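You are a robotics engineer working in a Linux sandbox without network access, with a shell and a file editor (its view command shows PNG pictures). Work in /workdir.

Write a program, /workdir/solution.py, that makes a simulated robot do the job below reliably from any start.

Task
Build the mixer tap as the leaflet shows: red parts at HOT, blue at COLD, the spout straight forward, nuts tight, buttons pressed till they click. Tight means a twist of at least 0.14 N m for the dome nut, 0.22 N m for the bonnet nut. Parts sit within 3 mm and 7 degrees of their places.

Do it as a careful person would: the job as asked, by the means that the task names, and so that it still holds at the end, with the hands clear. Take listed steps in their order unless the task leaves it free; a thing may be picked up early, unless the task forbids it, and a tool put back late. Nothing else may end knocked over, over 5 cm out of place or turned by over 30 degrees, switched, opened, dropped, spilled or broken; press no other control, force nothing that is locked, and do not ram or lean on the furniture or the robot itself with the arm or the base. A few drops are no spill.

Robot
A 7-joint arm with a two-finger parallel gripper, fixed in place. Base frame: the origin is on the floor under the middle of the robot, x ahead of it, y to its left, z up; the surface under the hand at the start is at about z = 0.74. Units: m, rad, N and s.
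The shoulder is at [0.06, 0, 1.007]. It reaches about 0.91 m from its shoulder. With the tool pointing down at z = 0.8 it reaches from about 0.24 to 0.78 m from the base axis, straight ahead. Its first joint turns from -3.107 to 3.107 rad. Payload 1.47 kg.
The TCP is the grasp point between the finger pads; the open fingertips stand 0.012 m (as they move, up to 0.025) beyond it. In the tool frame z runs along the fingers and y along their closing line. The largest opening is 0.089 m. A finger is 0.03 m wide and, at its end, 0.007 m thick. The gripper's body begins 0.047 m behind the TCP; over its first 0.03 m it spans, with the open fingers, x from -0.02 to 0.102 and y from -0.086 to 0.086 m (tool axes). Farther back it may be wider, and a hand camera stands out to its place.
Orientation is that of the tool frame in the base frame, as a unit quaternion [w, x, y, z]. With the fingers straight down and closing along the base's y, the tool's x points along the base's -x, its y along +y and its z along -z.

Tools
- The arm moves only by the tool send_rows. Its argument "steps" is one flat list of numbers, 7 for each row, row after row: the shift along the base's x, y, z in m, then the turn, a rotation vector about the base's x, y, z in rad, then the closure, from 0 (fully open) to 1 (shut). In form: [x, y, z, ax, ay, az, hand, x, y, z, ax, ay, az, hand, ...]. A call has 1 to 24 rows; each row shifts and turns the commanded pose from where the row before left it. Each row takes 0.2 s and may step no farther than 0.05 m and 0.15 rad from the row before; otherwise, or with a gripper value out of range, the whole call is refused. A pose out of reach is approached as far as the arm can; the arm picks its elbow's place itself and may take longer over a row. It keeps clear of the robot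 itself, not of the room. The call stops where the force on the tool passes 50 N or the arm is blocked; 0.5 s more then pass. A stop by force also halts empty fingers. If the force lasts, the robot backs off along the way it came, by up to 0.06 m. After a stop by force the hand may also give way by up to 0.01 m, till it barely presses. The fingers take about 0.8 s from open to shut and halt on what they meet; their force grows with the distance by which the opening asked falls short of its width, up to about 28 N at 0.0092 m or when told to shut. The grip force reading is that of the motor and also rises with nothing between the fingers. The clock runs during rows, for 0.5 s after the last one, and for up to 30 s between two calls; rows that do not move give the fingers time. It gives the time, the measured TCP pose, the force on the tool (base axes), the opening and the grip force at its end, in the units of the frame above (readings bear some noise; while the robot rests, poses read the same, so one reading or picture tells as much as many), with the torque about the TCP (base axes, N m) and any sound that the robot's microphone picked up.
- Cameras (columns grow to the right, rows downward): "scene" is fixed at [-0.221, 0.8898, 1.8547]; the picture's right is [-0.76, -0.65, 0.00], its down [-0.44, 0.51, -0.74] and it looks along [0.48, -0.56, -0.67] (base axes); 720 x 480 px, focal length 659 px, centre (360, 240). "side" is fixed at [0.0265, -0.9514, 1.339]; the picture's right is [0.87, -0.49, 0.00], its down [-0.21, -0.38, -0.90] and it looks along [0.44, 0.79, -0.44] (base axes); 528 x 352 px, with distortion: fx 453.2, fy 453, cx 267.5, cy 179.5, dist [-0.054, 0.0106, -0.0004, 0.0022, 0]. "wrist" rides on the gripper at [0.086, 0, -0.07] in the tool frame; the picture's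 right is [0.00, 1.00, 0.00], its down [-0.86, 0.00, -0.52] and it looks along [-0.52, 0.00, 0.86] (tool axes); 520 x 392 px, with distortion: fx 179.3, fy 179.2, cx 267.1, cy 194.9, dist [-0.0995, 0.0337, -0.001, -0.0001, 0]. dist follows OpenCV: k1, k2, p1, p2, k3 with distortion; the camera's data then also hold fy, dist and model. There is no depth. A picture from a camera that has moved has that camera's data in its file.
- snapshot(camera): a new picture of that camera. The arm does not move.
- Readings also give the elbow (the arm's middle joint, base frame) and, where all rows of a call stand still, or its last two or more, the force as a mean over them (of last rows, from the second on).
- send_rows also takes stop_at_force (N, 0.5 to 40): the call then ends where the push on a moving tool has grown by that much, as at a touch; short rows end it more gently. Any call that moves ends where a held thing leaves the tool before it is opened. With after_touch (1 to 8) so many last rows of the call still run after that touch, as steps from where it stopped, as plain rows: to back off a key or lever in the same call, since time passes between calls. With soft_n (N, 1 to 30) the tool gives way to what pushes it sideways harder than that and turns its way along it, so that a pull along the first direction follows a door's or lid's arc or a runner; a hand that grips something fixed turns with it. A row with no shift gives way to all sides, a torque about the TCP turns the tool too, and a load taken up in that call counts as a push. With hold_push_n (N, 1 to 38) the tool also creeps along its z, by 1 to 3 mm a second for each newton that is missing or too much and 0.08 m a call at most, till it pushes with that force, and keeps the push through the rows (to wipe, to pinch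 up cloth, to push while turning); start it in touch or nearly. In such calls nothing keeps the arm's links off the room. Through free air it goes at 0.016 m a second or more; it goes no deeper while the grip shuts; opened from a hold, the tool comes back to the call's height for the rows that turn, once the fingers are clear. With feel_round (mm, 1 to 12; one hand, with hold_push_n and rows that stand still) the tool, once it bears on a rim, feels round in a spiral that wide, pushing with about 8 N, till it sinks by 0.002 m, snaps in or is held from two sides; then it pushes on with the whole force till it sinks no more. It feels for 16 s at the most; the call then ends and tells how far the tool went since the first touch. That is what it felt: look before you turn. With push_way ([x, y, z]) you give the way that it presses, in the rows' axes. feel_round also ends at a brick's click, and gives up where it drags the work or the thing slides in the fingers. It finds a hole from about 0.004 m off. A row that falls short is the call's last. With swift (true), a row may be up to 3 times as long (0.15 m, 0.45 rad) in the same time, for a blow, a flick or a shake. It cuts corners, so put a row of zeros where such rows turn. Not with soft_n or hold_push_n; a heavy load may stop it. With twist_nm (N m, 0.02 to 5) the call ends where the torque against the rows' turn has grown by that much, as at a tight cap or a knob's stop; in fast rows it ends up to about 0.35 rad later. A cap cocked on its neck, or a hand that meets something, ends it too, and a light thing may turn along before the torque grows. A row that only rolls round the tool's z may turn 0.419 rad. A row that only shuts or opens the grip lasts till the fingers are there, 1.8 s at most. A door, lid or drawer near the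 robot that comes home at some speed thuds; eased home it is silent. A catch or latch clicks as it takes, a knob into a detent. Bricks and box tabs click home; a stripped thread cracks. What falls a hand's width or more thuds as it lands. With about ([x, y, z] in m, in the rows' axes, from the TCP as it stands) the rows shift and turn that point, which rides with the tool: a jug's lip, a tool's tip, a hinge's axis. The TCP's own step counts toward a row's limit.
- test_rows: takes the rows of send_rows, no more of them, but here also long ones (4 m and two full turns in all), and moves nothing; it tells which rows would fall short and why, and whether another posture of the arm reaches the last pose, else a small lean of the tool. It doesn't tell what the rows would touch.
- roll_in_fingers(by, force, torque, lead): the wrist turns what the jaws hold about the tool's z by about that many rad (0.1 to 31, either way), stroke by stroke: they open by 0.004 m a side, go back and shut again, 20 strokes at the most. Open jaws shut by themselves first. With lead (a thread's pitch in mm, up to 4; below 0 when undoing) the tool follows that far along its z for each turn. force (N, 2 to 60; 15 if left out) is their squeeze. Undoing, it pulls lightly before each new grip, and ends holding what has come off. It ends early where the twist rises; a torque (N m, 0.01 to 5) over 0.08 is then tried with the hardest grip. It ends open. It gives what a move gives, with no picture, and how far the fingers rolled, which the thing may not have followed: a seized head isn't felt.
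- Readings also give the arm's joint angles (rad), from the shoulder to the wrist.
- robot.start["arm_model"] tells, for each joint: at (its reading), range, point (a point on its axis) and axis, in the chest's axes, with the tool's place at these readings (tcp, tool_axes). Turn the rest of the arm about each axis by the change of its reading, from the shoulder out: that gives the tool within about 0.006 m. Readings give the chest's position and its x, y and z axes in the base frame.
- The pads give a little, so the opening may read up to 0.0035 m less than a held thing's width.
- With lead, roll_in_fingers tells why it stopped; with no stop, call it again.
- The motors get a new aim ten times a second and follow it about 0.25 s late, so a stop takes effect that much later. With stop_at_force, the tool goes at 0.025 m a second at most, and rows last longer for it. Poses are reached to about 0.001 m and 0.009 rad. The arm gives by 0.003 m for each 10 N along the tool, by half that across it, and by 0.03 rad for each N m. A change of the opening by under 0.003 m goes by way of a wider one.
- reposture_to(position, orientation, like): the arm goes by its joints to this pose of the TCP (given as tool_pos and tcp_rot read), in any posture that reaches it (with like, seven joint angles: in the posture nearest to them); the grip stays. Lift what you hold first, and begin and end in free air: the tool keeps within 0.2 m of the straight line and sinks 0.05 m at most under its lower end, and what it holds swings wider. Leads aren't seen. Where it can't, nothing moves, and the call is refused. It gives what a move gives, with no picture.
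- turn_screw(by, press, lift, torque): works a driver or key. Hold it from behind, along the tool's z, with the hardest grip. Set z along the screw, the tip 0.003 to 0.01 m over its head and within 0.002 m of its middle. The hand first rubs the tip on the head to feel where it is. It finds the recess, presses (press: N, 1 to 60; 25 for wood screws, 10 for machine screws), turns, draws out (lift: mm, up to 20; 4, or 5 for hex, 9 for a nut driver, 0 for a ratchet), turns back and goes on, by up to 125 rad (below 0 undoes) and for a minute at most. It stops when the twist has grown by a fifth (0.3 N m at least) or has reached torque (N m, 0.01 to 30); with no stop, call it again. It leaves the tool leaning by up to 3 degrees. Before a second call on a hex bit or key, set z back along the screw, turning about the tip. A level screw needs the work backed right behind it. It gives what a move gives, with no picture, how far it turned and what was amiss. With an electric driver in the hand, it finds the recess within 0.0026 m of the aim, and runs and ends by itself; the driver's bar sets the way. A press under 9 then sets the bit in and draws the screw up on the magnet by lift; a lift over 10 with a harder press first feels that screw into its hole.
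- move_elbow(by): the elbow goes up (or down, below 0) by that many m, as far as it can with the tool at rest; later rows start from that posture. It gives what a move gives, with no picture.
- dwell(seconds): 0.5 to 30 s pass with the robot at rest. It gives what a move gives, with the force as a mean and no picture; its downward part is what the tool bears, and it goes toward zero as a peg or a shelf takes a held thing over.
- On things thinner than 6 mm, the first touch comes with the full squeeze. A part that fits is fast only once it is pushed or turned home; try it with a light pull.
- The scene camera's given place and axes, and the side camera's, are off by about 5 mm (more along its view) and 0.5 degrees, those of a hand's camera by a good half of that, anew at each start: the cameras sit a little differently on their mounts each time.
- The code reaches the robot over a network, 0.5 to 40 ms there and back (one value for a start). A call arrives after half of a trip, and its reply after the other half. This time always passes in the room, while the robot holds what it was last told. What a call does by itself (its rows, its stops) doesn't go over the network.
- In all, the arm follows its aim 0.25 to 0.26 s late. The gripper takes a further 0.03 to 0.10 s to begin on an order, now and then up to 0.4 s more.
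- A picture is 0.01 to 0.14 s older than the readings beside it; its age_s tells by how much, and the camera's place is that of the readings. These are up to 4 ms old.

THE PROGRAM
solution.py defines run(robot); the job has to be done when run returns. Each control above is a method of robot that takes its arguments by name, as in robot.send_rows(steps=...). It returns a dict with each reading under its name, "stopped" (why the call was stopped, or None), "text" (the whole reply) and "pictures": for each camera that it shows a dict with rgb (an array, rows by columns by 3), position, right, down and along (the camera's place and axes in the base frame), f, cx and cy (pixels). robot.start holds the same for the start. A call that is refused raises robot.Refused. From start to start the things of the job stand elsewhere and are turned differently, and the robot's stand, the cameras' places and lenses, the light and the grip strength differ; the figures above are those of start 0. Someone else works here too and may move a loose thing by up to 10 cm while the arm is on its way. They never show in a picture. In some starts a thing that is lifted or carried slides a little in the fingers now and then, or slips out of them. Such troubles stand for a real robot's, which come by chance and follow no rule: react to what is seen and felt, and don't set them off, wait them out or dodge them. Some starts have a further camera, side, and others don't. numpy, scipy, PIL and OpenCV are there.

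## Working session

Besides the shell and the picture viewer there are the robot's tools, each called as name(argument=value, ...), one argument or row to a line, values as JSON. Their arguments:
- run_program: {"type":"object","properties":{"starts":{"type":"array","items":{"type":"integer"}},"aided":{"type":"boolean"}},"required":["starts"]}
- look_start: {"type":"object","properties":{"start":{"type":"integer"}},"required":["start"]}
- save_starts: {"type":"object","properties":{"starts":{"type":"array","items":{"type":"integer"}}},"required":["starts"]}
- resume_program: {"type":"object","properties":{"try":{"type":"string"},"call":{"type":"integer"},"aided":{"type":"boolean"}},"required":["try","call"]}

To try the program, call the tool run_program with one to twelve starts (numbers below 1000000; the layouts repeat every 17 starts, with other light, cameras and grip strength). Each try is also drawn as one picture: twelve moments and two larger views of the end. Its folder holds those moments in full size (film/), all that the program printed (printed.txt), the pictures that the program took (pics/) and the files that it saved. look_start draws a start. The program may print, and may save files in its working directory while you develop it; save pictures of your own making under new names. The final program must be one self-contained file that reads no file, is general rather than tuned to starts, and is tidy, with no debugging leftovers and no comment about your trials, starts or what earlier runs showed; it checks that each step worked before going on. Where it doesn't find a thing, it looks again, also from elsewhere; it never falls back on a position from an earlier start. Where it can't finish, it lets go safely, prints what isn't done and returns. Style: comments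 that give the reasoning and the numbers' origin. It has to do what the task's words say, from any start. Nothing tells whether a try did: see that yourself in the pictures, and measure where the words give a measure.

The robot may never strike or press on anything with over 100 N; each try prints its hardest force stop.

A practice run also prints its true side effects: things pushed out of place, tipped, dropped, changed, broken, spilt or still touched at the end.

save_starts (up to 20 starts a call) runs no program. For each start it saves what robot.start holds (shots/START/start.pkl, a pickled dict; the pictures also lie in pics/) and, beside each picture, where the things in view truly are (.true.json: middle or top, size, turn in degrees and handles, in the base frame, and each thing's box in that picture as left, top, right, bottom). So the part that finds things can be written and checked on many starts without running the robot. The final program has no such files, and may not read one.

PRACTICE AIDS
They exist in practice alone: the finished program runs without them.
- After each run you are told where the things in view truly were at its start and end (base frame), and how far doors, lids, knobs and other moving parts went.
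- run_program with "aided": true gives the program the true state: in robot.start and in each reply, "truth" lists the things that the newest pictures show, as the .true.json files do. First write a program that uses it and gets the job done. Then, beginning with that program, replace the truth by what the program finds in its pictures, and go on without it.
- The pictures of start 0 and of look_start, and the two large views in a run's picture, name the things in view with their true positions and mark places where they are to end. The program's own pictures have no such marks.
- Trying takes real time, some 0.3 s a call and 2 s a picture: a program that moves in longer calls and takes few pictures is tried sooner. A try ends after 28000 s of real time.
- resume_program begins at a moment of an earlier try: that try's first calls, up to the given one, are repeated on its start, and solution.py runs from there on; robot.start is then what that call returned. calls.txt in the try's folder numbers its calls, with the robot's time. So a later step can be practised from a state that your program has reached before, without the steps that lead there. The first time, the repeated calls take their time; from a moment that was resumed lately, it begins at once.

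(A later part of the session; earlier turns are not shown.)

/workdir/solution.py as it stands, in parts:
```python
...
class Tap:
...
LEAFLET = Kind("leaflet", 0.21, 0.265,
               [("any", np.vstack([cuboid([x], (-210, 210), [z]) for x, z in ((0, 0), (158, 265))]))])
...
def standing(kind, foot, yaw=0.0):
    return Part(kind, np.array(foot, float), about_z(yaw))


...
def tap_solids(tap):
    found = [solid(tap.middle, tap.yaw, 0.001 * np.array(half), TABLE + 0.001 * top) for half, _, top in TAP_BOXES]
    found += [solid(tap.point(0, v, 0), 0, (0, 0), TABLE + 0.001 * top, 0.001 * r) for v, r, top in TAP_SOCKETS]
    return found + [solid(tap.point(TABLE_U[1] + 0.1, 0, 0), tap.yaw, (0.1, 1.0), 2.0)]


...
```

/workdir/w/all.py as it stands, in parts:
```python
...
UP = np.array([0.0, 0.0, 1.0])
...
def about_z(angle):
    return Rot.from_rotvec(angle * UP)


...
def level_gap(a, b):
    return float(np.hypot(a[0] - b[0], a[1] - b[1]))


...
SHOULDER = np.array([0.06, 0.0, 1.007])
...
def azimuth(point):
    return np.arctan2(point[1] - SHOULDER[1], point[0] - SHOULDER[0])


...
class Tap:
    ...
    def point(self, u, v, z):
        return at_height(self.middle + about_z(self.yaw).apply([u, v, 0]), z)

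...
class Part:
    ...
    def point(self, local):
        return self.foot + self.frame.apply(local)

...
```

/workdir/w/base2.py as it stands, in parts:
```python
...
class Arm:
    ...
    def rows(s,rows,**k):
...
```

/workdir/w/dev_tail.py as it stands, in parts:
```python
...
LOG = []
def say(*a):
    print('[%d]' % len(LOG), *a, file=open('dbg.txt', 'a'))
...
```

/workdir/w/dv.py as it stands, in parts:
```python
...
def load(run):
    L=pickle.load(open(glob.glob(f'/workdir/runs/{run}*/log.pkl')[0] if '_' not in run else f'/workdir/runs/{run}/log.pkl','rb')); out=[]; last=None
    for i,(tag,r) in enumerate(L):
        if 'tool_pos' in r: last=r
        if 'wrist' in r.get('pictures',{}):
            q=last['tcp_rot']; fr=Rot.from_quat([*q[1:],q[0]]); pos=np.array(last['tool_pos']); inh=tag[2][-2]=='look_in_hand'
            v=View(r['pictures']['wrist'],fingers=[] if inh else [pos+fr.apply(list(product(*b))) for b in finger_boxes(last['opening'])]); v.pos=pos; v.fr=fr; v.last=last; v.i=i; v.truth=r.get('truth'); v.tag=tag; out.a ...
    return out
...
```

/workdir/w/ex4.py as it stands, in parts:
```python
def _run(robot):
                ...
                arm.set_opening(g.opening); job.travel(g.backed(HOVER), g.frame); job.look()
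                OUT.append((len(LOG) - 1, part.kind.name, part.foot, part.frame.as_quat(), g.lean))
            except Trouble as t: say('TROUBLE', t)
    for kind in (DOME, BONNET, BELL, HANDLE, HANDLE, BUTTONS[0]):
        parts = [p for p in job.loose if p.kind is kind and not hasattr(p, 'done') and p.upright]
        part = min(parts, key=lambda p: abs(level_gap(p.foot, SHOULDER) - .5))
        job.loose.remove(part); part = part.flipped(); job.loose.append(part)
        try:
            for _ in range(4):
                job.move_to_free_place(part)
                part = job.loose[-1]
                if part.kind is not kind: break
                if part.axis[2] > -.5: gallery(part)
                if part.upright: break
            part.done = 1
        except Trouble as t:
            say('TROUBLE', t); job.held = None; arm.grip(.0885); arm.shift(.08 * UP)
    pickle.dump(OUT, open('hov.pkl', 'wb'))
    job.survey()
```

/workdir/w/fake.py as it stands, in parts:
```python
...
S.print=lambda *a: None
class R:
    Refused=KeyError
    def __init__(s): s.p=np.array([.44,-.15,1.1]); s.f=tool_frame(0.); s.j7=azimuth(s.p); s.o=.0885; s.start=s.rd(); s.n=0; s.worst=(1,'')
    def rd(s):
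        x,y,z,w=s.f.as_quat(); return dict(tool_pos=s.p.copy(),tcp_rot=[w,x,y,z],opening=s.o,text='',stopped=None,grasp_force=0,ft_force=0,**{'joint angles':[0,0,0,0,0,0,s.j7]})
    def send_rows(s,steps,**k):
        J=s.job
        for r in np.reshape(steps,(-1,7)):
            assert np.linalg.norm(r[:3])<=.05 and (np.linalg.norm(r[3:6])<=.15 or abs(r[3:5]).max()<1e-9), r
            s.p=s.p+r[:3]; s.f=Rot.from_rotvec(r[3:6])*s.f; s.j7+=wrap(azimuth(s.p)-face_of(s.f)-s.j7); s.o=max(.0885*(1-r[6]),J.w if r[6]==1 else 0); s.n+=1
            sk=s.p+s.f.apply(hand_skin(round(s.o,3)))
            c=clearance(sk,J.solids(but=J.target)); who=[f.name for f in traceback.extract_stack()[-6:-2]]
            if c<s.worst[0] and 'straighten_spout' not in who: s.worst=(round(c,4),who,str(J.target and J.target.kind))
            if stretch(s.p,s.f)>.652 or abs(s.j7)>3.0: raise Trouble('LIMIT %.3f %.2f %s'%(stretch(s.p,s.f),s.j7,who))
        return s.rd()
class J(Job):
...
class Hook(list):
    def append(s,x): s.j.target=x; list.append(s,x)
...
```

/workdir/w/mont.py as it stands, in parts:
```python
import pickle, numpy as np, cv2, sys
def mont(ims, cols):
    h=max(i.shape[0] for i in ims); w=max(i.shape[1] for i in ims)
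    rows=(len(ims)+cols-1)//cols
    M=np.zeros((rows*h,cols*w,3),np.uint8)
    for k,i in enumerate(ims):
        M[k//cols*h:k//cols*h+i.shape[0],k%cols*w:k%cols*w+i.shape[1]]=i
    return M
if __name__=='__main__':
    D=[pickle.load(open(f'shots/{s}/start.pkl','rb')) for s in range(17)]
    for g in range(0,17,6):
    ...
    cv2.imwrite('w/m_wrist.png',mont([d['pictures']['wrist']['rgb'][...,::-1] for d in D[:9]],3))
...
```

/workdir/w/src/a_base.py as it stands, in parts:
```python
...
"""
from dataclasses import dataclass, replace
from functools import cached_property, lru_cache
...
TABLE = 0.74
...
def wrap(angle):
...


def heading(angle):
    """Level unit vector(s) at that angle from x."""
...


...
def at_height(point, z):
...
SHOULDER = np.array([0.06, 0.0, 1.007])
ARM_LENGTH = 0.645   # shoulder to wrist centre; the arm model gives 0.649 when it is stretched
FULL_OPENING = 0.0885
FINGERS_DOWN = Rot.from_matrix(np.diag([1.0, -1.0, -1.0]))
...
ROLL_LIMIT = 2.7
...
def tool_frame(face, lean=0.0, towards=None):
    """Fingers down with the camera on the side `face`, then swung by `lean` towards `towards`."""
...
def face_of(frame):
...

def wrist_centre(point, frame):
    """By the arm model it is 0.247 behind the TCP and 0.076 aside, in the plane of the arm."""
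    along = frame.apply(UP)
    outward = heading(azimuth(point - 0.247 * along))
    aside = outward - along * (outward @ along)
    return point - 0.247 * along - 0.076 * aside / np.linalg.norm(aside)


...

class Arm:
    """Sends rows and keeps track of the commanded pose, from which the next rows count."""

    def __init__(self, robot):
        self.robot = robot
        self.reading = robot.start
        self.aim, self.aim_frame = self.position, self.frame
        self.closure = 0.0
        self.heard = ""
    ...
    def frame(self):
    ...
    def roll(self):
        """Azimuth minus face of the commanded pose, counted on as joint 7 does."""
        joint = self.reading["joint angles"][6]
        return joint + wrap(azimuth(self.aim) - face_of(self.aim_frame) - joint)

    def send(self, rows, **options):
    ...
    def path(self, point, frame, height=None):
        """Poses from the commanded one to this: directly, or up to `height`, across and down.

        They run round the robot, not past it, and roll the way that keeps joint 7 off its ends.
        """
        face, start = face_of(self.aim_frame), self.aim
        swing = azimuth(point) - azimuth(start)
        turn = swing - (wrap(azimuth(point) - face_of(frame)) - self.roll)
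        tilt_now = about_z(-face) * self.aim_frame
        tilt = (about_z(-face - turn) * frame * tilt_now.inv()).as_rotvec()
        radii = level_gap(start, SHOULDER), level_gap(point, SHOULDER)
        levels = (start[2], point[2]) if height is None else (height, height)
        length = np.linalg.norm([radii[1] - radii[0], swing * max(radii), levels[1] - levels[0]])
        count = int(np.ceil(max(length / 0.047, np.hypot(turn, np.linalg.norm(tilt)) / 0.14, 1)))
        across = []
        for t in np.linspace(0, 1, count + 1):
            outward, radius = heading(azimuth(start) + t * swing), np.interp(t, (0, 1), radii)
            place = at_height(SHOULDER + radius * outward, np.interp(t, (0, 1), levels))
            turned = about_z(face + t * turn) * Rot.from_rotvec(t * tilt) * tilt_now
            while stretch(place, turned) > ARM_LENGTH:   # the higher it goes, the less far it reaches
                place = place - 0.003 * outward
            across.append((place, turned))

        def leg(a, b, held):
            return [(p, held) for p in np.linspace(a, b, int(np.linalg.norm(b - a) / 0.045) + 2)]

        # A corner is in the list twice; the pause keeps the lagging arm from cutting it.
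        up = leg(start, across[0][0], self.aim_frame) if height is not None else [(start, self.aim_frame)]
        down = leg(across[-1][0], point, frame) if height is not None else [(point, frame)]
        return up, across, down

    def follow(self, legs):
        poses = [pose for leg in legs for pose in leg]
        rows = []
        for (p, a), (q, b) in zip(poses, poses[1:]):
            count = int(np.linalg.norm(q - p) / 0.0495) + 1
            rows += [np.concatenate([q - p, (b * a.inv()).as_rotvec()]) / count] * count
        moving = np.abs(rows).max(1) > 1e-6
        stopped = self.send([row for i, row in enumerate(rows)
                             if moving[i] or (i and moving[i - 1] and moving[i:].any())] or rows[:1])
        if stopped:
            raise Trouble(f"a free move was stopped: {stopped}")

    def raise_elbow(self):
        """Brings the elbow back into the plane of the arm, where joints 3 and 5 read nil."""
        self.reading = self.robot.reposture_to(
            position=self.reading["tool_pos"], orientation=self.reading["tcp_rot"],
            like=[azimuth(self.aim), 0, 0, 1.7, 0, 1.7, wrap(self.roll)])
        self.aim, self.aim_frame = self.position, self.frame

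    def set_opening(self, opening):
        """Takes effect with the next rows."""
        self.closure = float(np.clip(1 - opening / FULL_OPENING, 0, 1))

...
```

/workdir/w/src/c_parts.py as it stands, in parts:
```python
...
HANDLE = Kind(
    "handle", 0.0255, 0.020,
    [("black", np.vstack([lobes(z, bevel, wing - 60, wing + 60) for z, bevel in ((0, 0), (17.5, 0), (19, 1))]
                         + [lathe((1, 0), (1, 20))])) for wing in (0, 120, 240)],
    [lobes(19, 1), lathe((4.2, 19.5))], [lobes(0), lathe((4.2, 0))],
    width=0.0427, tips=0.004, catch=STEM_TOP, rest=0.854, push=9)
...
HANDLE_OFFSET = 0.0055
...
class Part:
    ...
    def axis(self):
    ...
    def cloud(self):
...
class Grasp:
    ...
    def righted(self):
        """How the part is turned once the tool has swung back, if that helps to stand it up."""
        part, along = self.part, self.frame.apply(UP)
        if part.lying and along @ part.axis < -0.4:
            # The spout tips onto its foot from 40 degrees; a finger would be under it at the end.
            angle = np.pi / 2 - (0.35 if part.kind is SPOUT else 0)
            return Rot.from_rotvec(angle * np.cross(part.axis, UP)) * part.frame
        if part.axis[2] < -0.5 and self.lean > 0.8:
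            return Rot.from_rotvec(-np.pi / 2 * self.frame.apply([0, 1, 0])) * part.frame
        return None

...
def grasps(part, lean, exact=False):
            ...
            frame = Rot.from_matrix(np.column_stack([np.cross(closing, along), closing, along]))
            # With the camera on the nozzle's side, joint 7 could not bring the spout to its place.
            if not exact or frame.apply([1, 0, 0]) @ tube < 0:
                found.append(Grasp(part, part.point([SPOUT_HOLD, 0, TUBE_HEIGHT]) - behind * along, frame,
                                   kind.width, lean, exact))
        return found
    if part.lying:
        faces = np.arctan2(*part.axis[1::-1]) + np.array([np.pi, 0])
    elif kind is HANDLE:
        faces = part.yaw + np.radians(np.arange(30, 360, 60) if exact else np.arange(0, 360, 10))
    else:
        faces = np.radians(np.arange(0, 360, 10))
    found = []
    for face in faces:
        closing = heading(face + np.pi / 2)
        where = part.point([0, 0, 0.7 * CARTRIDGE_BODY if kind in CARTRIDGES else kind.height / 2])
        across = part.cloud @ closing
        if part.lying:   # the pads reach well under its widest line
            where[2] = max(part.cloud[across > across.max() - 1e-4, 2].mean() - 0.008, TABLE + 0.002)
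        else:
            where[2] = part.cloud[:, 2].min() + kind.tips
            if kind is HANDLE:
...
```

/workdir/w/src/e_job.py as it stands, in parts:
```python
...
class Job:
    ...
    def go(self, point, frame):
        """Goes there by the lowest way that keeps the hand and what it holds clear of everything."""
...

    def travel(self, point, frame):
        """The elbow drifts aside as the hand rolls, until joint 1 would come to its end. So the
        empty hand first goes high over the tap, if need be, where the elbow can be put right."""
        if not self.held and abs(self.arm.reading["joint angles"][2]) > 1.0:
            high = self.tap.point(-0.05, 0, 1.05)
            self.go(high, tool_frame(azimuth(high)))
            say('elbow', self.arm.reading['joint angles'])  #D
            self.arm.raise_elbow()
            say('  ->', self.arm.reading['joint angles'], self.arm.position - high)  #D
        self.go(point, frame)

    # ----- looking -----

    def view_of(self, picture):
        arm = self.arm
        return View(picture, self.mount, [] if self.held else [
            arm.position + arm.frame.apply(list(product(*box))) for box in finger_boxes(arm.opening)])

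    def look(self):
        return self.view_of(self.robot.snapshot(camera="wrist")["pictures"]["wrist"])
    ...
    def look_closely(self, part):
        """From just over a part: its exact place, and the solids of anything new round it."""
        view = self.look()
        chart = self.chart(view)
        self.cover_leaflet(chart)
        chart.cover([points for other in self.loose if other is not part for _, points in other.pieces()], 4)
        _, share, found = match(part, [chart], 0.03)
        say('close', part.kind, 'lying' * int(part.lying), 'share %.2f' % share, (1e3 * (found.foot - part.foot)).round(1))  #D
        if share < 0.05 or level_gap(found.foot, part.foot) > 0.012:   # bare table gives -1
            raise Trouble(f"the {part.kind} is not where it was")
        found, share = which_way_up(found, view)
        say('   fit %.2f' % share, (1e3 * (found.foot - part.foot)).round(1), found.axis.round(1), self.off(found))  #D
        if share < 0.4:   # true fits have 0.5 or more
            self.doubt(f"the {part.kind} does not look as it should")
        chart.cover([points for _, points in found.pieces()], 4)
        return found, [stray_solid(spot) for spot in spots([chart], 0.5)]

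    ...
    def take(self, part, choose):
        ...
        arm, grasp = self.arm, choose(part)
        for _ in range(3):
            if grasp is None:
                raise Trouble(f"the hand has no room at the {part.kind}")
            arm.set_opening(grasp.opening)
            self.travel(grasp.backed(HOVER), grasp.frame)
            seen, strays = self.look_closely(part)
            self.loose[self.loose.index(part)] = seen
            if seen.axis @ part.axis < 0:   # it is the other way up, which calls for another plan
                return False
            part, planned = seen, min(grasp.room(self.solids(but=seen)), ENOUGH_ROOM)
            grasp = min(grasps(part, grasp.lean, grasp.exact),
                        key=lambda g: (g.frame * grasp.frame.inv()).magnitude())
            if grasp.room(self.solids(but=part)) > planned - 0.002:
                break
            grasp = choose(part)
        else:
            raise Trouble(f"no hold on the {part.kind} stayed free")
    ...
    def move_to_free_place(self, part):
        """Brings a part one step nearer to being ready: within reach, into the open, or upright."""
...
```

```bash
cd /workdir/w; python3 - <<'E'
from dv import *
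st=pickle.load(open('../shots/14/start.pkl','rb'))
for j in st['arm_model']['joints'] if 'joints' in st['arm_model'] else st['arm_model'].items(): print(j)
for s in (14,15,20):
    L=pickle.load(open(f'../runs/022_start{s}/log.pkl','rb')); n=0
    for i,(tag,r) in enumerate(L):
        if 'out of reach' in r['text'] or 'blocked' in r['text']:
            n+=1
            if n>4: break
            for k in (i-1,i):
                q=L[k][1]
                if 'tool_pos' not in q: continue
                w,x,y,z=q['tcp_rot']; F=Rot.from_quat([x,y,z,w]); a=about_z(-azimuth(q['tool_pos'])).apply(F.apply(UP))
                print(s,k,'r %.2f z %.2f'%(level_gap(q['tool_pos'],SHOULDER),q['tool_pos'][2]),'az %.2f'%azimuth(q['tool_pos']),'along',a.round(2),np.round(q['joint angles'],2))
            print('     ',[l[45:260] for l in r['text'].split('\n') if 'reach' in l])
E
```

```text
('at', [1.5495, -0.62361, -1.04842, 2.00172, -0.5325, 1.49627, -2.50263])
('range', [[-3.05433, 3.05433], [-2.02458, 2.05949], [-3.05433, 3.05433], [-0.05236, 3.15905], [-3.05433, 3.05433], [-1.65806, 3.10669], [-3.05433, 3.05433]])
('point', [[0.06, 0.0, 0.0], [0.06, 0.0, 0.0], [0.0564, -0.1711, 0.2378], [0.1023, -0.1508, 0.2531], [0.4038, 0.0244, 0.2943], [0.4038, 0.0244, 0.2943], [0.4648, 0.0698, 0.1973]])
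('axis', [[0.0, 0.0, 1.0], [-0.9998, 0.0213, 0.0], [-0.0124, -0.5839, 0.8118], [-0.4839, 0.7139, 0.5061], [0.8002, 0.5951, -0.0743], [-0.5967, 0.8024, -0.0002], [0.0002, -0.0001, -1.0]])
('slides', [False, False, False, False, False, False, False])
('tcp', [0.4648, 0.0698, 0.0475])
('tool_axes', [[-1.0, -0.0004, -0.0002], [-0.0004, 1.0, -0.0001], [0.0002, -0.0001, -1.0]])
14 36 r 0.30 z 0.82 az 0.29 along [ 0.38  0.75 -0.54] [-0.3  -0.05 -0.02  2.8   1.21  1.1  -2.7 ]
14 37 r 0.31 z 0.88 az 0.31 along [ 0.58  0.41 -0.7 ] [-0.23 -0.73  0.3   3.06  1.42  0.78 -1.97]
      ["n: row 8 (row 8: the arm would meet the robot's body; short by 0.003 m and 0.14 rad)"]
14 97 r 0.56 z 0.87 az 0.87 along [ 0.08 -0.85 -0.52] [ 1.2   1.38  0.16  0.52  2.03 -1.66 -1.13]
      ['n: row 23 (row 23: joint 6 at its end (1 is at the shoulder); short by 0.007 m and 0.122 rad)']
14 98 r 0.56 z 0.87 az 0.87 along [ 0.08 -0.85 -0.52] [ 1.2   1.37  0.16  0.53  2.03 -1.66 -1.13]
14 99 r 0.56 z 0.95 az 0.87 along [ 0.09 -0.85 -0.52] [ 1.26  1.31 -0.18  0.42  2.32 -1.67 -1.33]
      ['n: row 2 (row 2: joint 6 at its end (1 is at the shoulder); short by 0.009 m and 0.017 rad)']
14 127 r 0.45 z 0.84 az -0.46 along [-0.33  0.77 -0.54] [-1.04  1.36  0.75  0.84 -3.06 -1.65  1.02]
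14 128 r 0.45 z 0.85 az -0.46 along [-0.33  0.77 -0.54] [-1.05  1.33  0.75  0.86 -3.05 -1.66  1.03]
      ['n: row 1 (row 1: joint 5, 6 at its end (1 is at the shoulder); short by 0.029 m and 0.0 rad)']
15 34 r 0.50 z 0.82 az 0.99 along [ 0.82  0.2  -0.54] [ 2.82 -1.26 -1.83  2.65  0.36 -0.96 -1.47]
15 35 r 0.46 z 0.84 az 1.01 along [ 0.19 -0.51 -0.84] [ 3.06 -1.1  -1.56  2.27 -1.6   1.7  -0.76]
      ['n: row 23 (row 23: joint 1 at its end (1 is at the shoulder); short by 0.04 m and 0.0 rad)']
15 51 r 0.47 z 0.78 az 0.71 along [-0.26  0.48 -0.84] [ 0.11  1.3   0.92  1.05  2.73 -1.38 -1.98]
15 52 r 0.49 z 0.85 az 0.63 along [-0.29  0.45 -0.84] [ 0.27  1.29  0.69  0.64  2.95 -1.66 -2.14]
      ['n: row 2 (row 2: joint 6 at its end (1 is at the shoulder); short by 0.009 m and 0.0 rad)']
15 57 r 0.50 z 0.86 az 0.63 along [-0.12  0.88 -0.45] [ 0.11  1.39  0.48  0.68 -2.66 -1.65  1.05]
      ['n: row 24 (row 24: joint 6 at its end (1 is at the shoulder); short by 0.009 m and 0.122 rad)']
15 149 r 0.56 z 0.86 az 0.24 along [ 0.13  0.88 -0.45] [-0.1   1.47 -0.23  0.44 -1.87 -1.67  1.14]
      ['n: row 22 (row 22: joint 6 at its end (1 is at the shoulder); short by 0.004 m and 0.07 rad)']
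20 89 r 0.45 z 0.83 az 0.91 along [ 0.6  -0.59 -0.54] [ 1.09  0.63  0.4   2.4   1.37 -1.18 -0.23]
20 90 r 0.49 z 0.88 az 0.86 along [-0.27 -0.05 -0.96] [ 0.71  1.1   0.56  0.77  2.66 -1.65 -3.06]
      ['n: row 15 (row 15: joint 6, 7 at its end (1 is at the shoulder); short by 0.004 m and 0.07 rad)']
20 91 r 0.49 z 0.88 az 0.86 along [-0.28 -0.04 -0.96] [ 0.71  1.11  0.56  0.75  2.66 -1.66 -3.06]
20 92 r 0.49 z 0.89 az 0.86 along [-0.27 -0.04 -0.96] [ 0.7   1.07  0.57  0.79  2.66 -1.66 -3.05]
      ['n: row 1 (row 1: joint 6, 7 at its end (1 is at the shoulder); short by 0.031 m and 0.0 rad)']
20 104 r 0.47 z 0.78 az 0.75 along [-0.25  0.48 -0.84] [ 0.14  1.31  0.96  1.05  2.71 -1.38 -1.96]
20 105 r 0.49 z 0.85 az 0.67 along [-0.29  0.46 -0.84] [ 0.3   1.29  0.72  0.65  2.93 -1.65 -2.13]
      ['n: row 2 (row 2: joint 6 at its end (1 is at the shoulder); short by 0.008 m and 0.0 rad)']
20 110 r 0.48 z 0.88 az 0.73 along [ 0.32  0.84 -0.45] [ 0.4   0.8  -0.24  1.78 -1.83 -1.39  0.57]
      []
```

```bash
cd /workdir/w; python3 - <<'E'
from dv import *
for d in sorted(glob.glob('../runs/01[78]_*/log.pkl'))+sorted(glob.glob('../runs/021_*/log.pkl')):
    L=pickle.load(open(d,'rb')); rows=[]
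    for i,(tag,q) in enumerate(L):
        if 'joint angles' in q:
            w,x,y,z=q['tcp_rot']; F=Rot.from_quat([x,y,z,w]); a=about_z(-azimuth(q['tool_pos'])).apply(F.apply(UP))
            rows.append([i,level_gap(q['tool_pos'],SHOULDER),q['tool_pos'][2],*a[:2],*q['joint angles']])
    R=np.array(rows); k=R[:,10].argmin(); k2=abs(R[:,9]).argmax()
    print(d[8:-8],'minJ6',R[k,1:].round(2),'\n            maxJ5',R[k2,1:].round(2))
E
```

```text
017_start13 minJ6 [ 0.38  0.9   0.2  -0.02  0.25 -0.4   0.67  2.63  0.37  0.67 -0.17] 
            maxJ5 [ 0.29  0.95  0.   -0.   -0.65 -0.96  0.8   2.6   0.65  1.37  1.95]
017_start20 minJ6 [ 0.38  0.9   0.2  -0.01  0.45 -0.36  0.46  2.63  0.23  0.65 -0.07] 
            maxJ5 [ 0.31  0.95 -0.   -0.    0.7  -1.04 -0.94  2.52 -0.78  1.45 -1.79]
017_start25 minJ6 [ 0.38  0.9   0.2  -0.02  0.2  -0.42  0.72  2.62  0.4   0.68 -0.19] 
            maxJ5 [ 0.29  0.95  0.   -0.   -0.63 -0.96  0.8   2.6   0.64  1.37  1.96]
018_start14 minJ6 [ 0.33  0.77 -0.    0.    0.36 -0.01  0.08  2.74  0.01  0.41 -0.62] 
            maxJ5 [ 0.65  0.77 -0.   -0.    0.4   0.93 -0.49  1.33  0.46  1.    2.27]
018_start16 minJ6 [ 0.5   0.78  0.43 -0.05  0.86  0.33 -0.3   2.47 -0.64 -0.12  0.7 ] 
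            maxJ5 [ 0.46  0.78  0.38 -0.2   0.49  0.24 -0.1   2.46 -1.34  0.16  1.71]
018_start18 minJ6 [ 0.79  0.83  0.72 -0.    0.26  0.94  0.02  1.42 -0.23 -0.02  0.13] 
            maxJ5 [ 0.67  0.77  0.    0.    0.41  1.02  0.52  1.18 -0.5   1.07 -0.68]
018_start20 minJ6 [ 0.65  0.82  0.53 -0.58  1.38  0.94 -0.98  1.9  -0.46  0.22  1.64] 
            maxJ5 [ 0.5   0.9  -0.   -0.    1.4   0.95 -1.58  1.97  0.99  1.35  2.04]
018_start22 minJ6 [ 0.58  0.82  0.29 -0.01  1.23  0.4  -0.03  2.09  0.01  0.36  0.01] 
            maxJ5 [ 0.56  0.89  0.    0.    1.61  0.55 -0.94  1.77  0.5   1.08  2.37]
018_start23 minJ6 [ 0.65  0.77  0.43  0.03 -0.11  0.66  0.04  1.9   0.07  0.13 -0.15] 
            maxJ5 [ 0.65  0.77  0.42  0.38 -1.36  0.69  0.14  1.78  0.98  0.42 -1.71]
018_start26 minJ6 [ 0.46  0.77  0.44  0.01 -0.06  0.28  0.08  2.63  0.06 -0.22 -0.08] 
            maxJ5 [ 0.54  0.86  0.    0.    0.95  0.68 -1.12  1.87  0.71  1.06  2.23]
018_start27 minJ6 [ 0.65  0.82  0.67 -0.25  2.05  0.76 -0.79  2.08 -0.3  -0.25  0.95] 
            maxJ5 [ 0.77  0.95  0.39 -0.    1.77  0.96 -0.7   0.93  0.66  1.02 -0.26]
018_start28 minJ6 [ 0.42  0.77  0.    0.    1.12  0.22 -0.4   2.45  0.17  0.5  -0.12] 
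            maxJ5 [ 0.55  0.77  0.52 -0.72  1.88  0.69 -0.49  2.07 -1.46  0.76  2.62]
018_start32 minJ6 [ 0.63  0.77  0.29 -0.03  1.4   0.64  0.08  1.86 -0.19  0.35  0.21] 
            maxJ5 [ 0.66  0.86  0.    0.    1.34  0.95 -0.85  1.2   0.7   1.27  2.37]
021_start14 minJ6 [ 0.43  0.9   0.79  0.   -0.87 -0.12  0.56  2.98 -0.13 -0.64  0.99] 
            maxJ5 [ 0.5   0.9   0.78 -0.09  0.54 -0.01  0.05  2.38 -2.68  0.15  2.72]
021_start15 minJ6 [ 0.52  0.9   0.93  0.    0.39  0.44  0.4   2.66  0.06 -1.14 -0.11] 
            maxJ5 [ 0.5   0.81  0.89 -0.12  1.    0.24  0.06  2.52 -2.88  0.74  3.02]
021_start16 minJ6 [ 0.6   0.9   0.93  0.    1.28  0.56 -0.38  2.4  -0.09 -0.98  0.3 ] 
            maxJ5 [ 0.35  0.9   0.93 -0.    0.68 -0.95 -1.16  3.11 -2.99  0.57  2.53]
021_start20 minJ6 [ 0.48  0.9   0.93  0.    0.01  0.48  0.76  2.81  0.11 -1.25  2.12] 
            maxJ5 [ 0.35  0.9   0.93  0.01  0.59 -1.06 -1.34  3.1  -2.97  0.58  2.2 ]
```

```bash
cd /workdir/w; cp -r src src_v3; python3 - <<'E'
p='src/a_base.py'; s=open(p).read()
a=s.index("def wrist_centre(point, frame):"); b=s.index("class Arm:")
s=s[:a]+'''def posture(point, frame):
    """How the arm stands for that pose of the tool if its elbow is up.

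    Returns the way from the shoulder to the wrist's centre, the sine of the wrist's bend towards
    the robot, and joint 7. The lengths are those of the arm model.
    """
    x, y, along = frame.as_matrix().T
    forearm = heading(azimuth(point))
    for _ in range(3):   # the wrist's centre lies beside the tool's axis, on the forearm's side
        aside = forearm - along * (forearm @ along)
        aside /= np.linalg.norm(aside) + 1e-9
        way = point - 0.247 * along - 0.076 * aside - SHOULDER
        span, outward = np.linalg.norm(way), heading(np.arctan2(way[1], way[0]))
        at_wrist = np.arccos(min((span ** 2 + FOREARM ** 2 - UPPER_ARM ** 2) / (2 * span * FOREARM), 1))
        dip = at_wrist + 0.2225 - np.arcsin(way[2] / span)
        forearm = np.cos(dip) * outward - np.sin(dip) * UP
    return way, -along @ (np.sin(dip) * outward + np.cos(dip) * UP), np.arctan2(-aside @ y, aside @ x)


def reachable(point, frame):
    """Not too far, not so near that the arm is in its own way, and within joint 7's range. Nor may
    the wrist get straight: from there it can flip over, and then its joints come to their ends."""
    way, bend, joint_7 = posture(point, frame)
    return (np.linalg.norm(way) <= ARM_LENGTH and way @ heading(azimuth(point)) > 0.13
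            and bend > 0.15 and abs(joint_7) < ROLL_LIMIT)


def roll_of(point, frame, joint_7):
    """Azimuth minus face, counted on as joint 7 does."""
    return joint_7 + wrap(azimuth(point) - face_of(frame) - joint_7)


def lean_of(point, frame):
    """The swing from fingers down, as a rotation vector in the axes of the arm's plane."""
    swing = frame * tool_frame(face_of(frame)).inv()
    return about_z(-azimuth(point)).apply(swing.as_rotvec())


'''+s[b:]
s=s.replace('''ARM_LENGTH = 0.645   # shoulder to wrist centre; the arm model gives 0.649 when it is stretched
''','''UPPER_ARM, FOREARM = 0.2977, 0.3512
ARM_LENGTH = UPPER_ARM + FOREARM - 0.004   # the last few mm would take a jerk of the elbow
''')
s=s.replace('''        """Azimuth minus face of the commanded pose, counted on as joint 7 does."""
        joint = self.reading["joint angles"][6]
        return joint + wrap(azimuth(self.aim) - face_of(self.aim_frame) - joint)
''','''        return roll_of(self.aim, self.aim_frame, self.reading["joint angles"][6])
''')
a=s.index("        face, start = face_of(self.aim_frame), self.aim"); b=s.index("        def leg(a, b, held):")
s=s[:a]+'''        face, start = face_of(self.aim_frame), self.aim
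        swing = azimuth(point) - azimuth(start)
        turn = swing - (roll_of(point, frame, posture(point, frame)[2]) - self.roll)
        leans = lean_of(start, self.aim_frame), lean_of(point, frame)
        radii = level_gap(start, SHOULDER), level_gap(point, SHOULDER)
        levels = (start[2], point[2]) if height is None else (height, height)

        def pose(t):
            outward, radius = heading(azimuth(start) + t * swing), np.interp(t, (0, 1), radii)
            place = at_height(SHOULDER + radius * outward, np.interp(t, (0, 1), levels))
            lean = about_z(azimuth(place)).apply((1 - t) * leans[0] + t * leans[1])
            turned = Rot.from_rotvec(lean) * tool_frame(face + t * turn)
            while np.linalg.norm(posture(place, turned)[0]) > ARM_LENGTH:
                place = place - 0.003 * outward   # the higher it goes, the less far it reaches
            return place, turned

        length = np.linalg.norm([radii[1] - radii[0], swing * max(radii), levels[1] - levels[0]])
        rate = max((pose(t)[1] * pose(t + 0.1)[1].inv()).magnitude() / 0.1 for t in (0, 0.9))
        across = [pose(t) for t in np.linspace(0, 1, int(max(length / 0.047, rate / 0.14)) + 2)]

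'''+s[b:]
s=s.replace('''            count = int(np.linalg.norm(q - p) / 0.0495) + 1
            rows += [np.concatenate([q - p, (b * a.inv()).as_rotvec()]) / count] * count''','''            turn = b * a.inv()
            count = int(max(np.linalg.norm(q - p) / 0.0495, turn.magnitude() / 0.149)) + 1
            rows += [np.concatenate([q - p, turn.as_rotvec()]) / count] * count''')
open(p,'w').write(s)
E
sed -i 's/stretch(s.p,s.f)>.652 or abs(s.j7)>3.0: raise Trouble(.LIMIT %.3f %.2f %s.%(stretch(s.p,s.f),s.j7,who))/stretch(s.p,s.f)>.652 or abs(s.j7)>3.0 or posture(s.p,s.f)[1]<.08: raise Trouble("LIMIT %.3f %.2f %.2f %s"%(stretch(s.p,s.f),s.j7,posture(s.p,s.f)[1],who))/; s/s.j7+=wrap(azimuth(s.p)-face_of(s.f)-s.j7)/s.j7+=wrap(posture(s.p,s.f)[2]-s.j7)/; s/^class R:/stretch=lambda p,f: np.linalg.norm(posture(p,f)[0])\nclass R:/' fake.py; grep -n "stretch\|wrist_centre" src/*.py
python3 - <<'E'
from dv import *
E=[]
for d in sorted(glob.glob('../runs/018_*/log.pkl'))+sorted(glob.glob('../runs/022_*/log.pkl')):
    L=pickle.load(open(d,'rb'))
    for i,(tag,q) in enumerate(L):
        if 'joint angles' in q:
            w,x,y,z=q['tcp_rot']; F=Rot.from_quat([x,y,z,w]); J=q['joint angles']; way,b,j7=posture(np.array(q['tool_pos']),F)
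            if J[5]>0 and abs(J[4])<1.7: E.append([abs(J[2]),b-np.sin(J[5])*np.cos(J[4]),wrap(j7-J[6]),np.arccos(-F.apply(UP)[2])])
E=np.array(E)
for lo,hi in((0,.1),(.1,.4),(.4,.8),(.8,2)):
  for l in (0,1):
    m=(E[:,0]>=lo)&(E[:,0]<hi)&((E[:,3]>.5)==l)
    if m.any(): print(lo,l,m.sum(),np.percentile(E[m,1],[1,50,99]).round(2),np.percentile(E[m,2],[1,50,99]).round(2))
for r in (.25,.28,.3,.35,.45,.55,.65,.72): print(r,posture(np.array([r+.06,0,.765]),tool_frame(0.))[1].round(2),end='; ')
print()
for l in (0,.3,.45,.6,.7,.8,.9,1.): 
    ok=[r for r in np.arange(.2,1,.005) if reachable(np.array([r+.06,0,.77]),tool_frame(0.,l))]; print(l,np.round([min(ok),max(ok)],3) if ok else None)
E
time python3 fake.py
```

```text
0 0 864 [-0.  0.  0.] [-0.08  0.    0.05]
0 1 32 [-0.01 -0.    0.02] [-0.43  0.02  0.06]
0.1 0 1822 [-0.    0.    0.03] [-0.15  0.02  0.17]
0.1 1 60 [-0.22 -0.03  0.09] [-0.1   0.03  0.22]
0.4 0 650 [-0.    0.01  0.13] [-0.24  0.07  0.39]
0.4 1 26 [-0.23 -0.05  0.28] [-0.17 -0.04  0.27]
0.8 0 212 [-0.03  0.09  0.26] [-0.46  0.32  0.67]
0.8 1 50 [-0.28 -0.01  0.48] [-1.16 -0.3   0.97]
0.25 0.36; 0.28 0.36; 0.3 0.36; 0.35 0.39; 0.45 0.5; 0.55 0.63; 0.65 0.79; 0.72 0.95; 
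0 [0.21 0.72]
0.3 [0.525 0.79 ]
0.45 [0.665 0.815]
0.6 [0.765 0.84 ]
0.7 [0.82 0.85]
0.8 [0.855 0.86 ]
0.9 None
1.0 None
015_start0 ok rows 751 cpu 3 worst  moves ['bonnet nut [-0.176  0.044  0.74 ] [0. 0. 1.]', 'blue cartridge [-0.011  0.164  0.751] [-0.4  0.9  0. ]', 'bell cover [ 0.166 -0.483  0.74 ] [0. 0. 1.]', 'blue button [0.174 0.392 0.74 ] [0. 0. 1.]'] 
015_start13 ok rows 717 cpu 3 worst  moves ['bell cover [-0.123  0.05   0.74 ] [0. 0. 1.]', 'bell cover [ 0.086 -0.087  0.74 ] [0. 0. 1.]', 'spout [ 0.006 -0.379  0.74 ] [0. 0. 1.]'] 
015_start2 ok rows 635 cpu 3 worst  moves ['bell cover [-0.106  0.001  0.74 ] [0. 0. 1.]'] 
016_start18 FAIL the hand has no room at the spout rows 89 cpu 7 worst  moves ['handle [-0.115  0.02   0.74 ] [0. 0. 1.]', 'spout [ 0.243 -0.395  0.74 ] [0. 0. 1.]', 'spout [ 0.243 -0.395  0.74 ] [0. 0. 1.]', 'spout [ 0.243 -0.395  0.74 ] [0. 0. 1.]', 'spout [ 0.243 -0.395  0.74 ] [0. 0. 1.]', 'spout [ 0.243 -0.395  0.74 ] [0. 0. 1.]', 'spout [ 0.243 -0.395  0.74 ] [0. 0. 1.]', 'spout [ 0.243 -0.395  0.74 ] [0. 0. 1.]'] {'TROUBLE the hand has no room at the spout snap'}
016_start20 ok rows 690 cpu 2 worst  moves ['spout [-0.097 -0.375  0.74 ] [0. 0. 1.]', 'red cartridge [0.254 0.288 0.74 ] [0. 0. 1.]'] 
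016_start21 ok rows 760 cpu 3 worst  moves ['bell cover [-0.189 -0.011  0.74 ] [0. 0. 1.]', 'handle [-0.098 -0.001  0.74 ] [0. 0. 1.]', 'spout [ 0.061 -0.23   0.74 ] [0. 0. 1.]', 'bell cover [-0.192 -0.373  0.74 ] [0. 0. 1.]'] 
016_start22 ok rows 678 cpu 3 worst  moves ['dome nut [-0.116 -0.058  0.74 ] [0. 0. 1.]', 'red cartridge [0.128 0.319 0.74 ] [0. 0. 1.]', 'handle [ 0.084 -0.403  0.74 ] [0. 0. 1.]'] 
016_start23 ok rows 660 cpu 2 worst  moves ['handle [ 0.213 -0.265  0.74 ] [0. 0. 1.]', 'red button [0.113 0.255 0.74 ] [0. 0. 1.]', 'blue button [0.141 0.387 0.74 ] [0. 0. 1.]'] 
016_start24 ok rows 678 cpu 3 worst  moves ['dome nut [-0.147 -0.024  0.74 ] [0. 0. 1.]', 'bonnet nut [-0.175  0.046  0.74 ] [0. 0. 1.]'] 
016_start25 ok rows 686 cpu 3 worst  moves ['bonnet nut [-0.091  0.041  0.74 ] [0. 0. 1.]', 'blue button [0.104 0.447 0.74 ] [0. 0. 1.]'] 
016_start26 FAIL the hand has no room at the handle rows 52 cpu 20 worst  moves ['red cartridge [-0.142 -0.008  0.74 ] [0. 0. 1.]', 'handle [-0.074 -0.08   0.74 ] [0. 0. 1.]', 'handle [-0.074 -0.08   0.74 ] [0. 0. 1.]', 'handle [-0.074 -0.08   0.74 ] [0. 0. 1.]', 'handle [-0.074 -0.08   0.74 ] [0. 0. 1.]', 'handle [-0.074 -0.08   0.74 ] [0. 0. 1.]', 'handle [-0.074 -0.08   0.74 ] [0. 0. 1.]', 'handle [-0.074 -0.08   0.74 ] [0. 0. 1.]'] {'TROUBLE the hand has no room at the handle '}
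016_start27 ok rows 636 cpu 2 worst  moves ['red cartridge [0.226 0.236 0.74 ] [0. 0. 1.]'] 
016_start28 ok rows 717 cpu 3 worst  moves ['bonnet nut [-0.144 -0.004  0.74 ] [0. 0. 1.]', 'blue button [0.207 0.27  0.74 ] [0. 0. 1.]'] 
016_start29 ok rows 726 cpu 4 worst  moves ['handle [ 0.094 -0.055  0.74 ] [0. 0. 1.]', 'bonnet nut [-0.106 -0.045  0.74 ] [0. 0. 1.]', 'bell cover [ 0.074 -0.47   0.74 ] [0. 0. 1.]'] 
016_start32 ok rows 743 cpu 3 worst  moves ['dome nut [-0.118  0.002  0.74 ] [0. 0. 1.]', 'bearing ring [-0.038  0.242  0.74 ] [0. 0. 1.]', 'spout [ 0.022 -0.518  0.74 ] [0. 0. 1.]', 'red button [-0.094  0.324  0.74 ] [0. 0. 1.]'] <stdin>:8: RuntimeWarning: invalid value encountered in arccos

real	1m5.053s
user	1m5.132s
sys	0m0.061s
```

```bash
cd /workdir/w; python3 - <<'E'
p='src/a_base.py'; s=open(p).read()
s=s.replace('''    Returns the way from the shoulder to the wrist's centre, the sine of the wrist's bend towards
    the robot, and joint 7. The lengths are those of the arm model.''','''    Returns the way from the shoulder to the wrist's centre, the sines of the wrist's bend towards
    the robot and sideways, and joint 7. The lengths are those of the arm model.''')
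a=s.index("    x, y, along = frame.as_matrix().T"); b=s.index("def roll_of(")
s=s[:a]+'''    x, y, along = frame.as_matrix().T
    outward = heading(azimuth(point))
    forearm, dip = outward, 0.0
    for _ in range(3):   # the wrist's centre lies beside the tool's axis, on the forearm's side
        aside = np.cos(dip) * outward + 0.0 if along @ forearm > 0.97 else forearm
        aside = aside - along * (aside @ along)
        aside /= np.linalg.norm(aside)
        way = point - 0.247 * along - 0.076 * aside - SHOULDER
        span, outward = np.linalg.norm(way), heading(np.arctan2(way[1], way[0]))
        at_wrist = np.arccos(min((span ** 2 + FOREARM ** 2 - UPPER_ARM ** 2) / (2 * span * FOREARM), 1))
        dip = at_wrist + 0.2225 - np.arcsin(way[2] / span)
        forearm = np.cos(dip) * outward - np.sin(dip) * UP
    bend = -along @ (np.sin(dip) * outward + np.cos(dip) * UP), along @ np.cross(UP, outward)
    return way, bend, np.arctan2(-aside @ y, aside @ x)


def reachable(point, frame):
    """Not too far, not so near that the arm is in its own way, and within joint 7's range. The wrist
    may get straight only in the plane of the arm; else it flips over and its joints run out."""
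    way, (inwards, sideways), joint_7 = posture(point, frame)
    return (np.linalg.norm(way) <= ARM_LENGTH and way @ heading(azimuth(point)) > 0.13
            and inwards > (0.15 if abs(sideways) > 0.08 else -0.35) and abs(joint_7) < ROLL_LIMIT)


'''+s[b:]
# simpler: keep the wrist's offset on the outer side
s=s.replace('''    forearm, dip = outward, 0.0
    for _ in range(3):   # the wrist's centre lies beside the tool's axis, on the forearm's side
        aside = np.cos(dip) * outward + 0.0 if along @ forearm > 0.97 else forearm
        aside = aside - along * (aside @ along)
        aside /= np.linalg.norm(aside)
''','''    dip, inwards = 0.0, 1.0
    for _ in range(3):   # the wrist's centre lies beside the tool's axis, on the forearm's side
        forearm = np.cos(dip) * outward - np.sin(dip) * UP if inwards > 0.1 else outward
        aside = forearm - along * (forearm @ along)
        aside /= np.linalg.norm(aside)
''').replace('''        forearm = np.cos(dip) * outward - np.sin(dip) * UP
    bend = -along @ (np.sin(dip) * outward + np.cos(dip) * UP), along @ np.cross(UP, outward)
    return way, bend, np.arctan2(-aside @ y, aside @ x)''','''        inwards = -along @ (np.sin(dip) * outward + np.cos(dip) * UP)
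    return way, (inwards, along @ np.cross(UP, outward)), np.arctan2(-aside @ y, aside @ x)''')
a=s.index("    def raise_elbow(self):"); b=s.index("    def set_opening(")
s=s[:a]+'''    def repose(self, point, frame):
        """Goes there by the joints, to the plain posture: joints 3 and 5 then read nil."""
        self.reading = self.robot.reposture_to(
            position=list(point), orientation=list(np.roll(frame.as_quat(), 1)),
            like=[azimuth(point), 0, 0, 1.7, 0, 1.7, posture(point, frame)[2]])
        self.aim, self.aim_frame = self.position, self.frame

'''+s[b:]
open(p,'w').write(s)
p='src/e_job.py'; s=open(p).read()
a=s.index("    def travel(self, point, frame):"); b=s.index("    # ----- looking")
s=s[:a]+'''    def travel(self, point, frame):
        """The elbow drifts aside as the hand rolls, until a joint would come to its end. So the empty
        hand first goes high over the tap, if need be, where the arm's posture can be put right."""
        joints = self.arm.reading["joint angles"]
        leaning = frame.apply(UP)[2] > -0.7
        if not self.held and (abs(joints[2]) > (0.5 if leaning else 1.0) or abs(joints[4]) > 2):
            high = self.tap.point(-0.05, 0, 1.05)
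            with suppress(Trouble):   # with the wrist flipped over it gets only part of the way
                self.go(high, tool_frame(azimuth(high)))
            say('elbow', self.arm.reading['joint angles'], self.arm.position)  #D
            self.arm.repose(high, tool_frame(azimuth(high)))
            say('  ->', self.arm.reading['joint angles'], self.arm.position - high)  #D
        self.go(point, frame)

'''+s[b:]
open(p,'w').write(s)
p='src/a_base.py'; s=open(p).read()
s=s.replace("from dataclasses import","from contextlib import suppress\nfrom dataclasses import")
open(p,'w').write(s)
E
sed -i 's/posture(s.p,s.f)\[1\]<.08/posture(s.p,s.f)[1][0]<-.4/; s/s.j7,posture(s.p,s.f)\[1\],who/s.j7,posture(s.p,s.f)[1][0],who/' fake.py; python3 fake.py | cut -c1-330
cat > ex5.py <<'E'

def _run(robot):
    job = Job(robot); arm = job.arm
    job.tap = Tap(np.array([.6004, .1295, 0]), 0.0); job.fixed = tap_solids(job.tap); job.leaflet = standing(LEAFLET, job.tap.point(0.1, 0, TABLE), 0.)
    arm.set_opening(.06)
    job.travel(np.array([.45, 0, .95]), tool_frame(0.))
    say(arm.reading['joint angles'])
E
cat src/*.py dev_tail.py ex5.py > ../solution.py; sed -n 97,99p ../runs/022_start14/calls.txt | cut -c1-150;  sed -n 134,137p ../runs/022_start14/calls.txt | cut -c1-150
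```

```text
015_start0 ok rows 751 cpu 3 worst  moves ['bonnet nut [-0.176  0.044  0.74 ] [0. 0. 1.]', 'blue cartridge [-0.011  0.164  0.751] [-0.4  0.9  0. ]', 'bell cover [ 0.166 -0.483  0.74 ] [0. 0. 1.]', 'blue button [0.174 0.392 0.74 ] [0. 0. 1.]'] 
015_start13 ok rows 717 cpu 4 worst  moves ['bell cover [-0.123  0.05   0.74 ] [0. 0. 1.]', 'bell cover [ 0.086 -0.087  0.74 ] [0. 0. 1.]', 'spout [ 0.006 -0.379  0.74 ] [0. 0. 1.]'] 
015_start2 ok rows 635 cpu 3 worst  moves ['bell cover [-0.106  0.001  0.74 ] [0. 0. 1.]'] 
016_start18 ok rows 684 cpu 3 worst  moves ['handle [-0.115  0.02   0.74 ] [0. 0. 1.]', 'spout [ 0.243 -0.395  0.74 ] [0. 0. 1.]', 'blue button [0.141 0.332 0.74 ] [0. 0. 1.]'] 
016_start20 ok rows 690 cpu 2 worst  moves ['spout [-0.097 -0.375  0.74 ] [0. 0. 1.]', 'red cartridge [0.254 0.288 0.74 ] [0. 0. 1.]'] 
016_start21 ok rows 760 cpu 4 worst  moves ['bell cover [-0.189 -0.011  0.74 ] [0. 0. 1.]', 'handle [-0.098 -0.001  0.74 ] [0. 0. 1.]', 'spout [ 0.061 -0.23   0.74 ] [0. 0. 1.]', 'bell cover [-0.192 -0.373  0.74 ] [0. 0. 1.]'] 
016_start22 ok rows 678 cpu 4 worst  moves ['dome nut [-0.116 -0.058  0.74 ] [0. 0. 1.]', 'red cartridge [0.128 0.319 0.74 ] [0. 0. 1.]', 'handle [ 0.084 -0.403  0.74 ] [0. 0. 1.]'] 
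016_start23 ok rows 659 cpu 3 worst  moves ['handle [ 0.213 -0.265  0.74 ] [0. 0. 1.]', 'red button [0.113 0.255 0.74 ] [0. 0. 1.]', 'blue button [0.141 0.387 0.74 ] [0. 0. 1.]'] 
016_start24 ok rows 678 cpu 4 worst  moves ['dome nut [-0.147 -0.024  0.74 ] [0. 0. 1.]', 'bonnet nut [-0.175  0.046  0.74 ] [0. 0. 1.]'] 
016_start25 ok rows 686 cpu 3 worst  moves ['bonnet nut [-0.091  0.041  0.74 ] [0. 0. 1.]', 'blue button [0.104 0.447 0.74 ] [0. 0. 1.]'] 
016_start26 ok rows 727 cpu 5 worst  moves ['red cartridge [-0.142 -0.008  0.74 ] [0. 0. 1.]', 'handle [-0.074 -0.08   0.74 ] [0. 0. 1.]', 'blue cartridge [-0.096  0.026  0.74 ] [0. 0. 1.]'] 
016_start27 ok rows 636 cpu 2 worst  moves ['red cartridge [0.226 0.236 0.74 ] [0. 0. 1.]'] 
016_start28 ok rows 717 cpu 3 worst  moves ['bonnet nut [-0.144 -0.004  0.74 ] [0. 0. 1.]', 'blue button [0.207 0.27  0.74 ] [0. 0. 1.]'] 
016_start29 ok rows 726 cpu 4 worst  moves ['handle [ 0.094 -0.055  0.74 ] [0. 0. 1.]', 'bonnet nut [-0.106 -0.045  0.74 ] [0. 0. 1.]', 'bell cover [ 0.074 -0.47   0.74 ] [0. 0. 1.]'] 
016_start32 ok rows 743 cpu 3 worst  moves ['dome nut [-0.118  0.002  0.74 ] [0. 0. 1.]', 'bearing ring [-0.038  0.242  0.74 ] [0. 0. 1.]', 'spout [ 0.022 -0.518  0.74 ] [0. 0. 1.]', 'red button [-0.094  0.324  0.74 ] [0. 0. 1.]'] 
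97 162.7 s snapshot
98 169.7 s send_rows
99 170.9 s send_rows
134 238.2 s send_rows
135 239.1 s send_rows
136 239.9 s send_rows
```

resume_program(
  try="022_start14",
  call=98,
  aided=true,
)

```text
start 14: the program ran to its end; ended at 179 s after 3 calls; force stops 0; side effects: none; picture: runs/023_start14/film.png
truly, at the start (base frame, m): bearing ring middle [0.499, 0.188, 0.745], turned 54.0 degrees; swing spout middle [0.618, -0.235, 0.763], turned 79.0 degrees; valve cartridge middle [0.337, 0.213, 0.777], turned -122.0 degrees; bell cover middle [0.46, 0.376, 0.755], turned -124.0 degrees; three-wing handle middle [0.696, 0.213, 0.75], turned 118.0 degrees; valve cartridge middle [0.671, 0.337, 0.777], turned 30.0 degrees; bell cover middle [0.71, 0.047, 0.755], turned -119.0 degrees; three-wing handle middle [0.472, -0.12, 0.75], turned -75.0 degrees; dome nut middle [0.361, 0.144, 0.75], turned -45.0 degrees; bonnet nut middle [0.479, 0.292, 0.753], turned -62.0 degrees; index button middle [0.576, 0.325, 0.746], turned -38.0 degrees; bonnet nut middle [0.479, -0.049, 0.753], turned -138.0 degrees; index button middle [0.44, 0.509, 0.746], turned -92.0 degrees
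truly, at the end (base frame, m):
```

```bash
cd /workdir/w; cat ../runs/023_start14/dbg.txt | cut -c1-250; python3 - <<'E'
from dv import *
L=pickle.load(open('../runs/023_start14/log.pkl','rb'))
for t,r in L: print(t[0], r['text'][:330].replace('\n',' | '))
E
```

```text
[1]   NOTE ['go', 'follow', 'send'] ['out of reach, approached as far as the arm can: row 11 (row 11: joint 5, 6 at its end (1 i']
[1] elbow [0.384, 0.81, -0.054, 0.67, 3.079, -1.649, -2.972] [0.5438 0.16   1.033 ]
[2]   -> [0.274, 0.094, -0.019, 1.691, 0.003, 1.354, 0.0] [ 0.0004 -0.0008  0.0002]
[3] [0.143, -0.243, -0.131, 2.347, -0.033, 1.04, 0.028]
[3] END time 179.4 wall 8.366485357284546
send_rows time: 172.8 | tool_pos: [0.5438, 0.16, 1.033] | tcp_rot: [0.048, 0.995, 0.085, 0.019] | ft_force: [-0.5, 0.3, 0.8] | moment: [0.03, 0.01, 0.0] | opening: 0.0606 | grasp_force: 0.1 | joint angles: [0.384, 0.81, -0.054, 0.67, 3.079, -1.649, -2.972] | elbow: [0.2892, 0.0913, 1.1693] | out of reach, approached as far as the arm can: row 11 (row 11: j
reposture_to time: 177.9 | tool_pos: [0.5508, 0.1287, 1.0502] | tcp_rot: [-0.001, 0.992, 0.126, 0.002] | ft_force: [-0.2, 0.4, 0.7] | moment: [0.02, -0.03, 0.02] | opening: 0.0606 | grasp_force: 0.1 | joint angles: [0.274, 0.094, -0.019, 1.691, 0.003, 1.354, 0.0] | elbow: [0.1368, 0.0222, 1.291] | chest position: [-0.0001, -0.0001, 1.0071] | chest axes: [[1.0, 
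send_rows time: 179.4 | tool_pos: [0.4501, 0.0024, 0.9487] | tcp_rot: [-0.001, 1.0, 0.003, -0.003] | ft_force: [-0.5, -0.2, -1.1] | moment: [0.0, -0.01, 0.0] | opening: 0.0606 | grasp_force: 0.0 | joint angles: [0.143, -0.243, -0.131, 2.347, -0.033, 1.04, 0.028] | elbow: [0.041, -0.0088, 1.3053] | joints allow a turn about the tool's z of: [3.142, -3.142] | 
```

```bash
cd /workdir/w; python3 - <<'E'
p='src/c_parts.py'; s=open(p).read()
s=s.replace('''            if kind is HANDLE:
                where += HANDLE_OFFSET * np.sin(3 * (face - part.yaw)) * closing
''','''            if kind is HANDLE:
                where += HANDLE_OFFSET * np.sin(3 * (face - part.yaw)) * closing
            if lean > 0:   # the fingertips are to reach a little past where the pads will touch
                touched = part.cloud[[across.argmin(), across.argmax()]].mean(0)
                where += np.sin(lean) * ((touched - where) @ heading(face) + 0.002) * heading(face)
''')
s=s.replace('''        if part.axis[2] < -0.5 and self.lean > 0.8:
            return Rot.from_rotvec(-np.pi / 2 * self.frame.apply([0, 1, 0])) * part.frame
''','''        # A handle lies still only on two wings.
        if part.axis[2] < -0.5 and self.lean > 0.8 and (
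                part.kind is not HANDLE or np.cos(3 * (face_of(self.frame) - part.yaw)) < -0.95):
            return Rot.from_rotvec(-np.pi / 2 * self.frame.apply([0, 1, 0])) * part.frame
''')
open(p,'w').write(s)
p='src/e_job.py'; s=open(p).read()
s=s.replace("        if share < 0.05 or level_gap(found.foot, part.foot) > 0.012:   # bare table gives -1","        if share < 0.05:   # bare table gives -1")
s=s.replace('''            if seen.axis @ part.axis < 0:   # it is the other way up, which calls for another plan
                return False''','''            if seen.axis @ part.axis < 0.9 or level_gap(seen.foot, part.foot) > 0.012:
                return False   # that calls for another plan''')
open(p,'w').write(s)
p='ex4.py'; s=open(p).read()
s=s.replace('''            for _ in range(4):
                job.move_to_free_place(part)
                part = job.loose[-1]
                if part.kind is not kind: break
''','''            for _ in range(7):
                before = list(job.loose); n = len(LOG)
                job.move_to_free_place(part)
                new = [p for p in job.loose if p not in before and p.kind is kind]
                if new: part = new[0]
                if not any('put_down' in t[2] for t, _ in LOG[n:]): continue
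''')
open(p,'w').write(s)
E
cat src/*.py dev_tail.py ex4.py > ../solution.py
```

```text
(no output)
```

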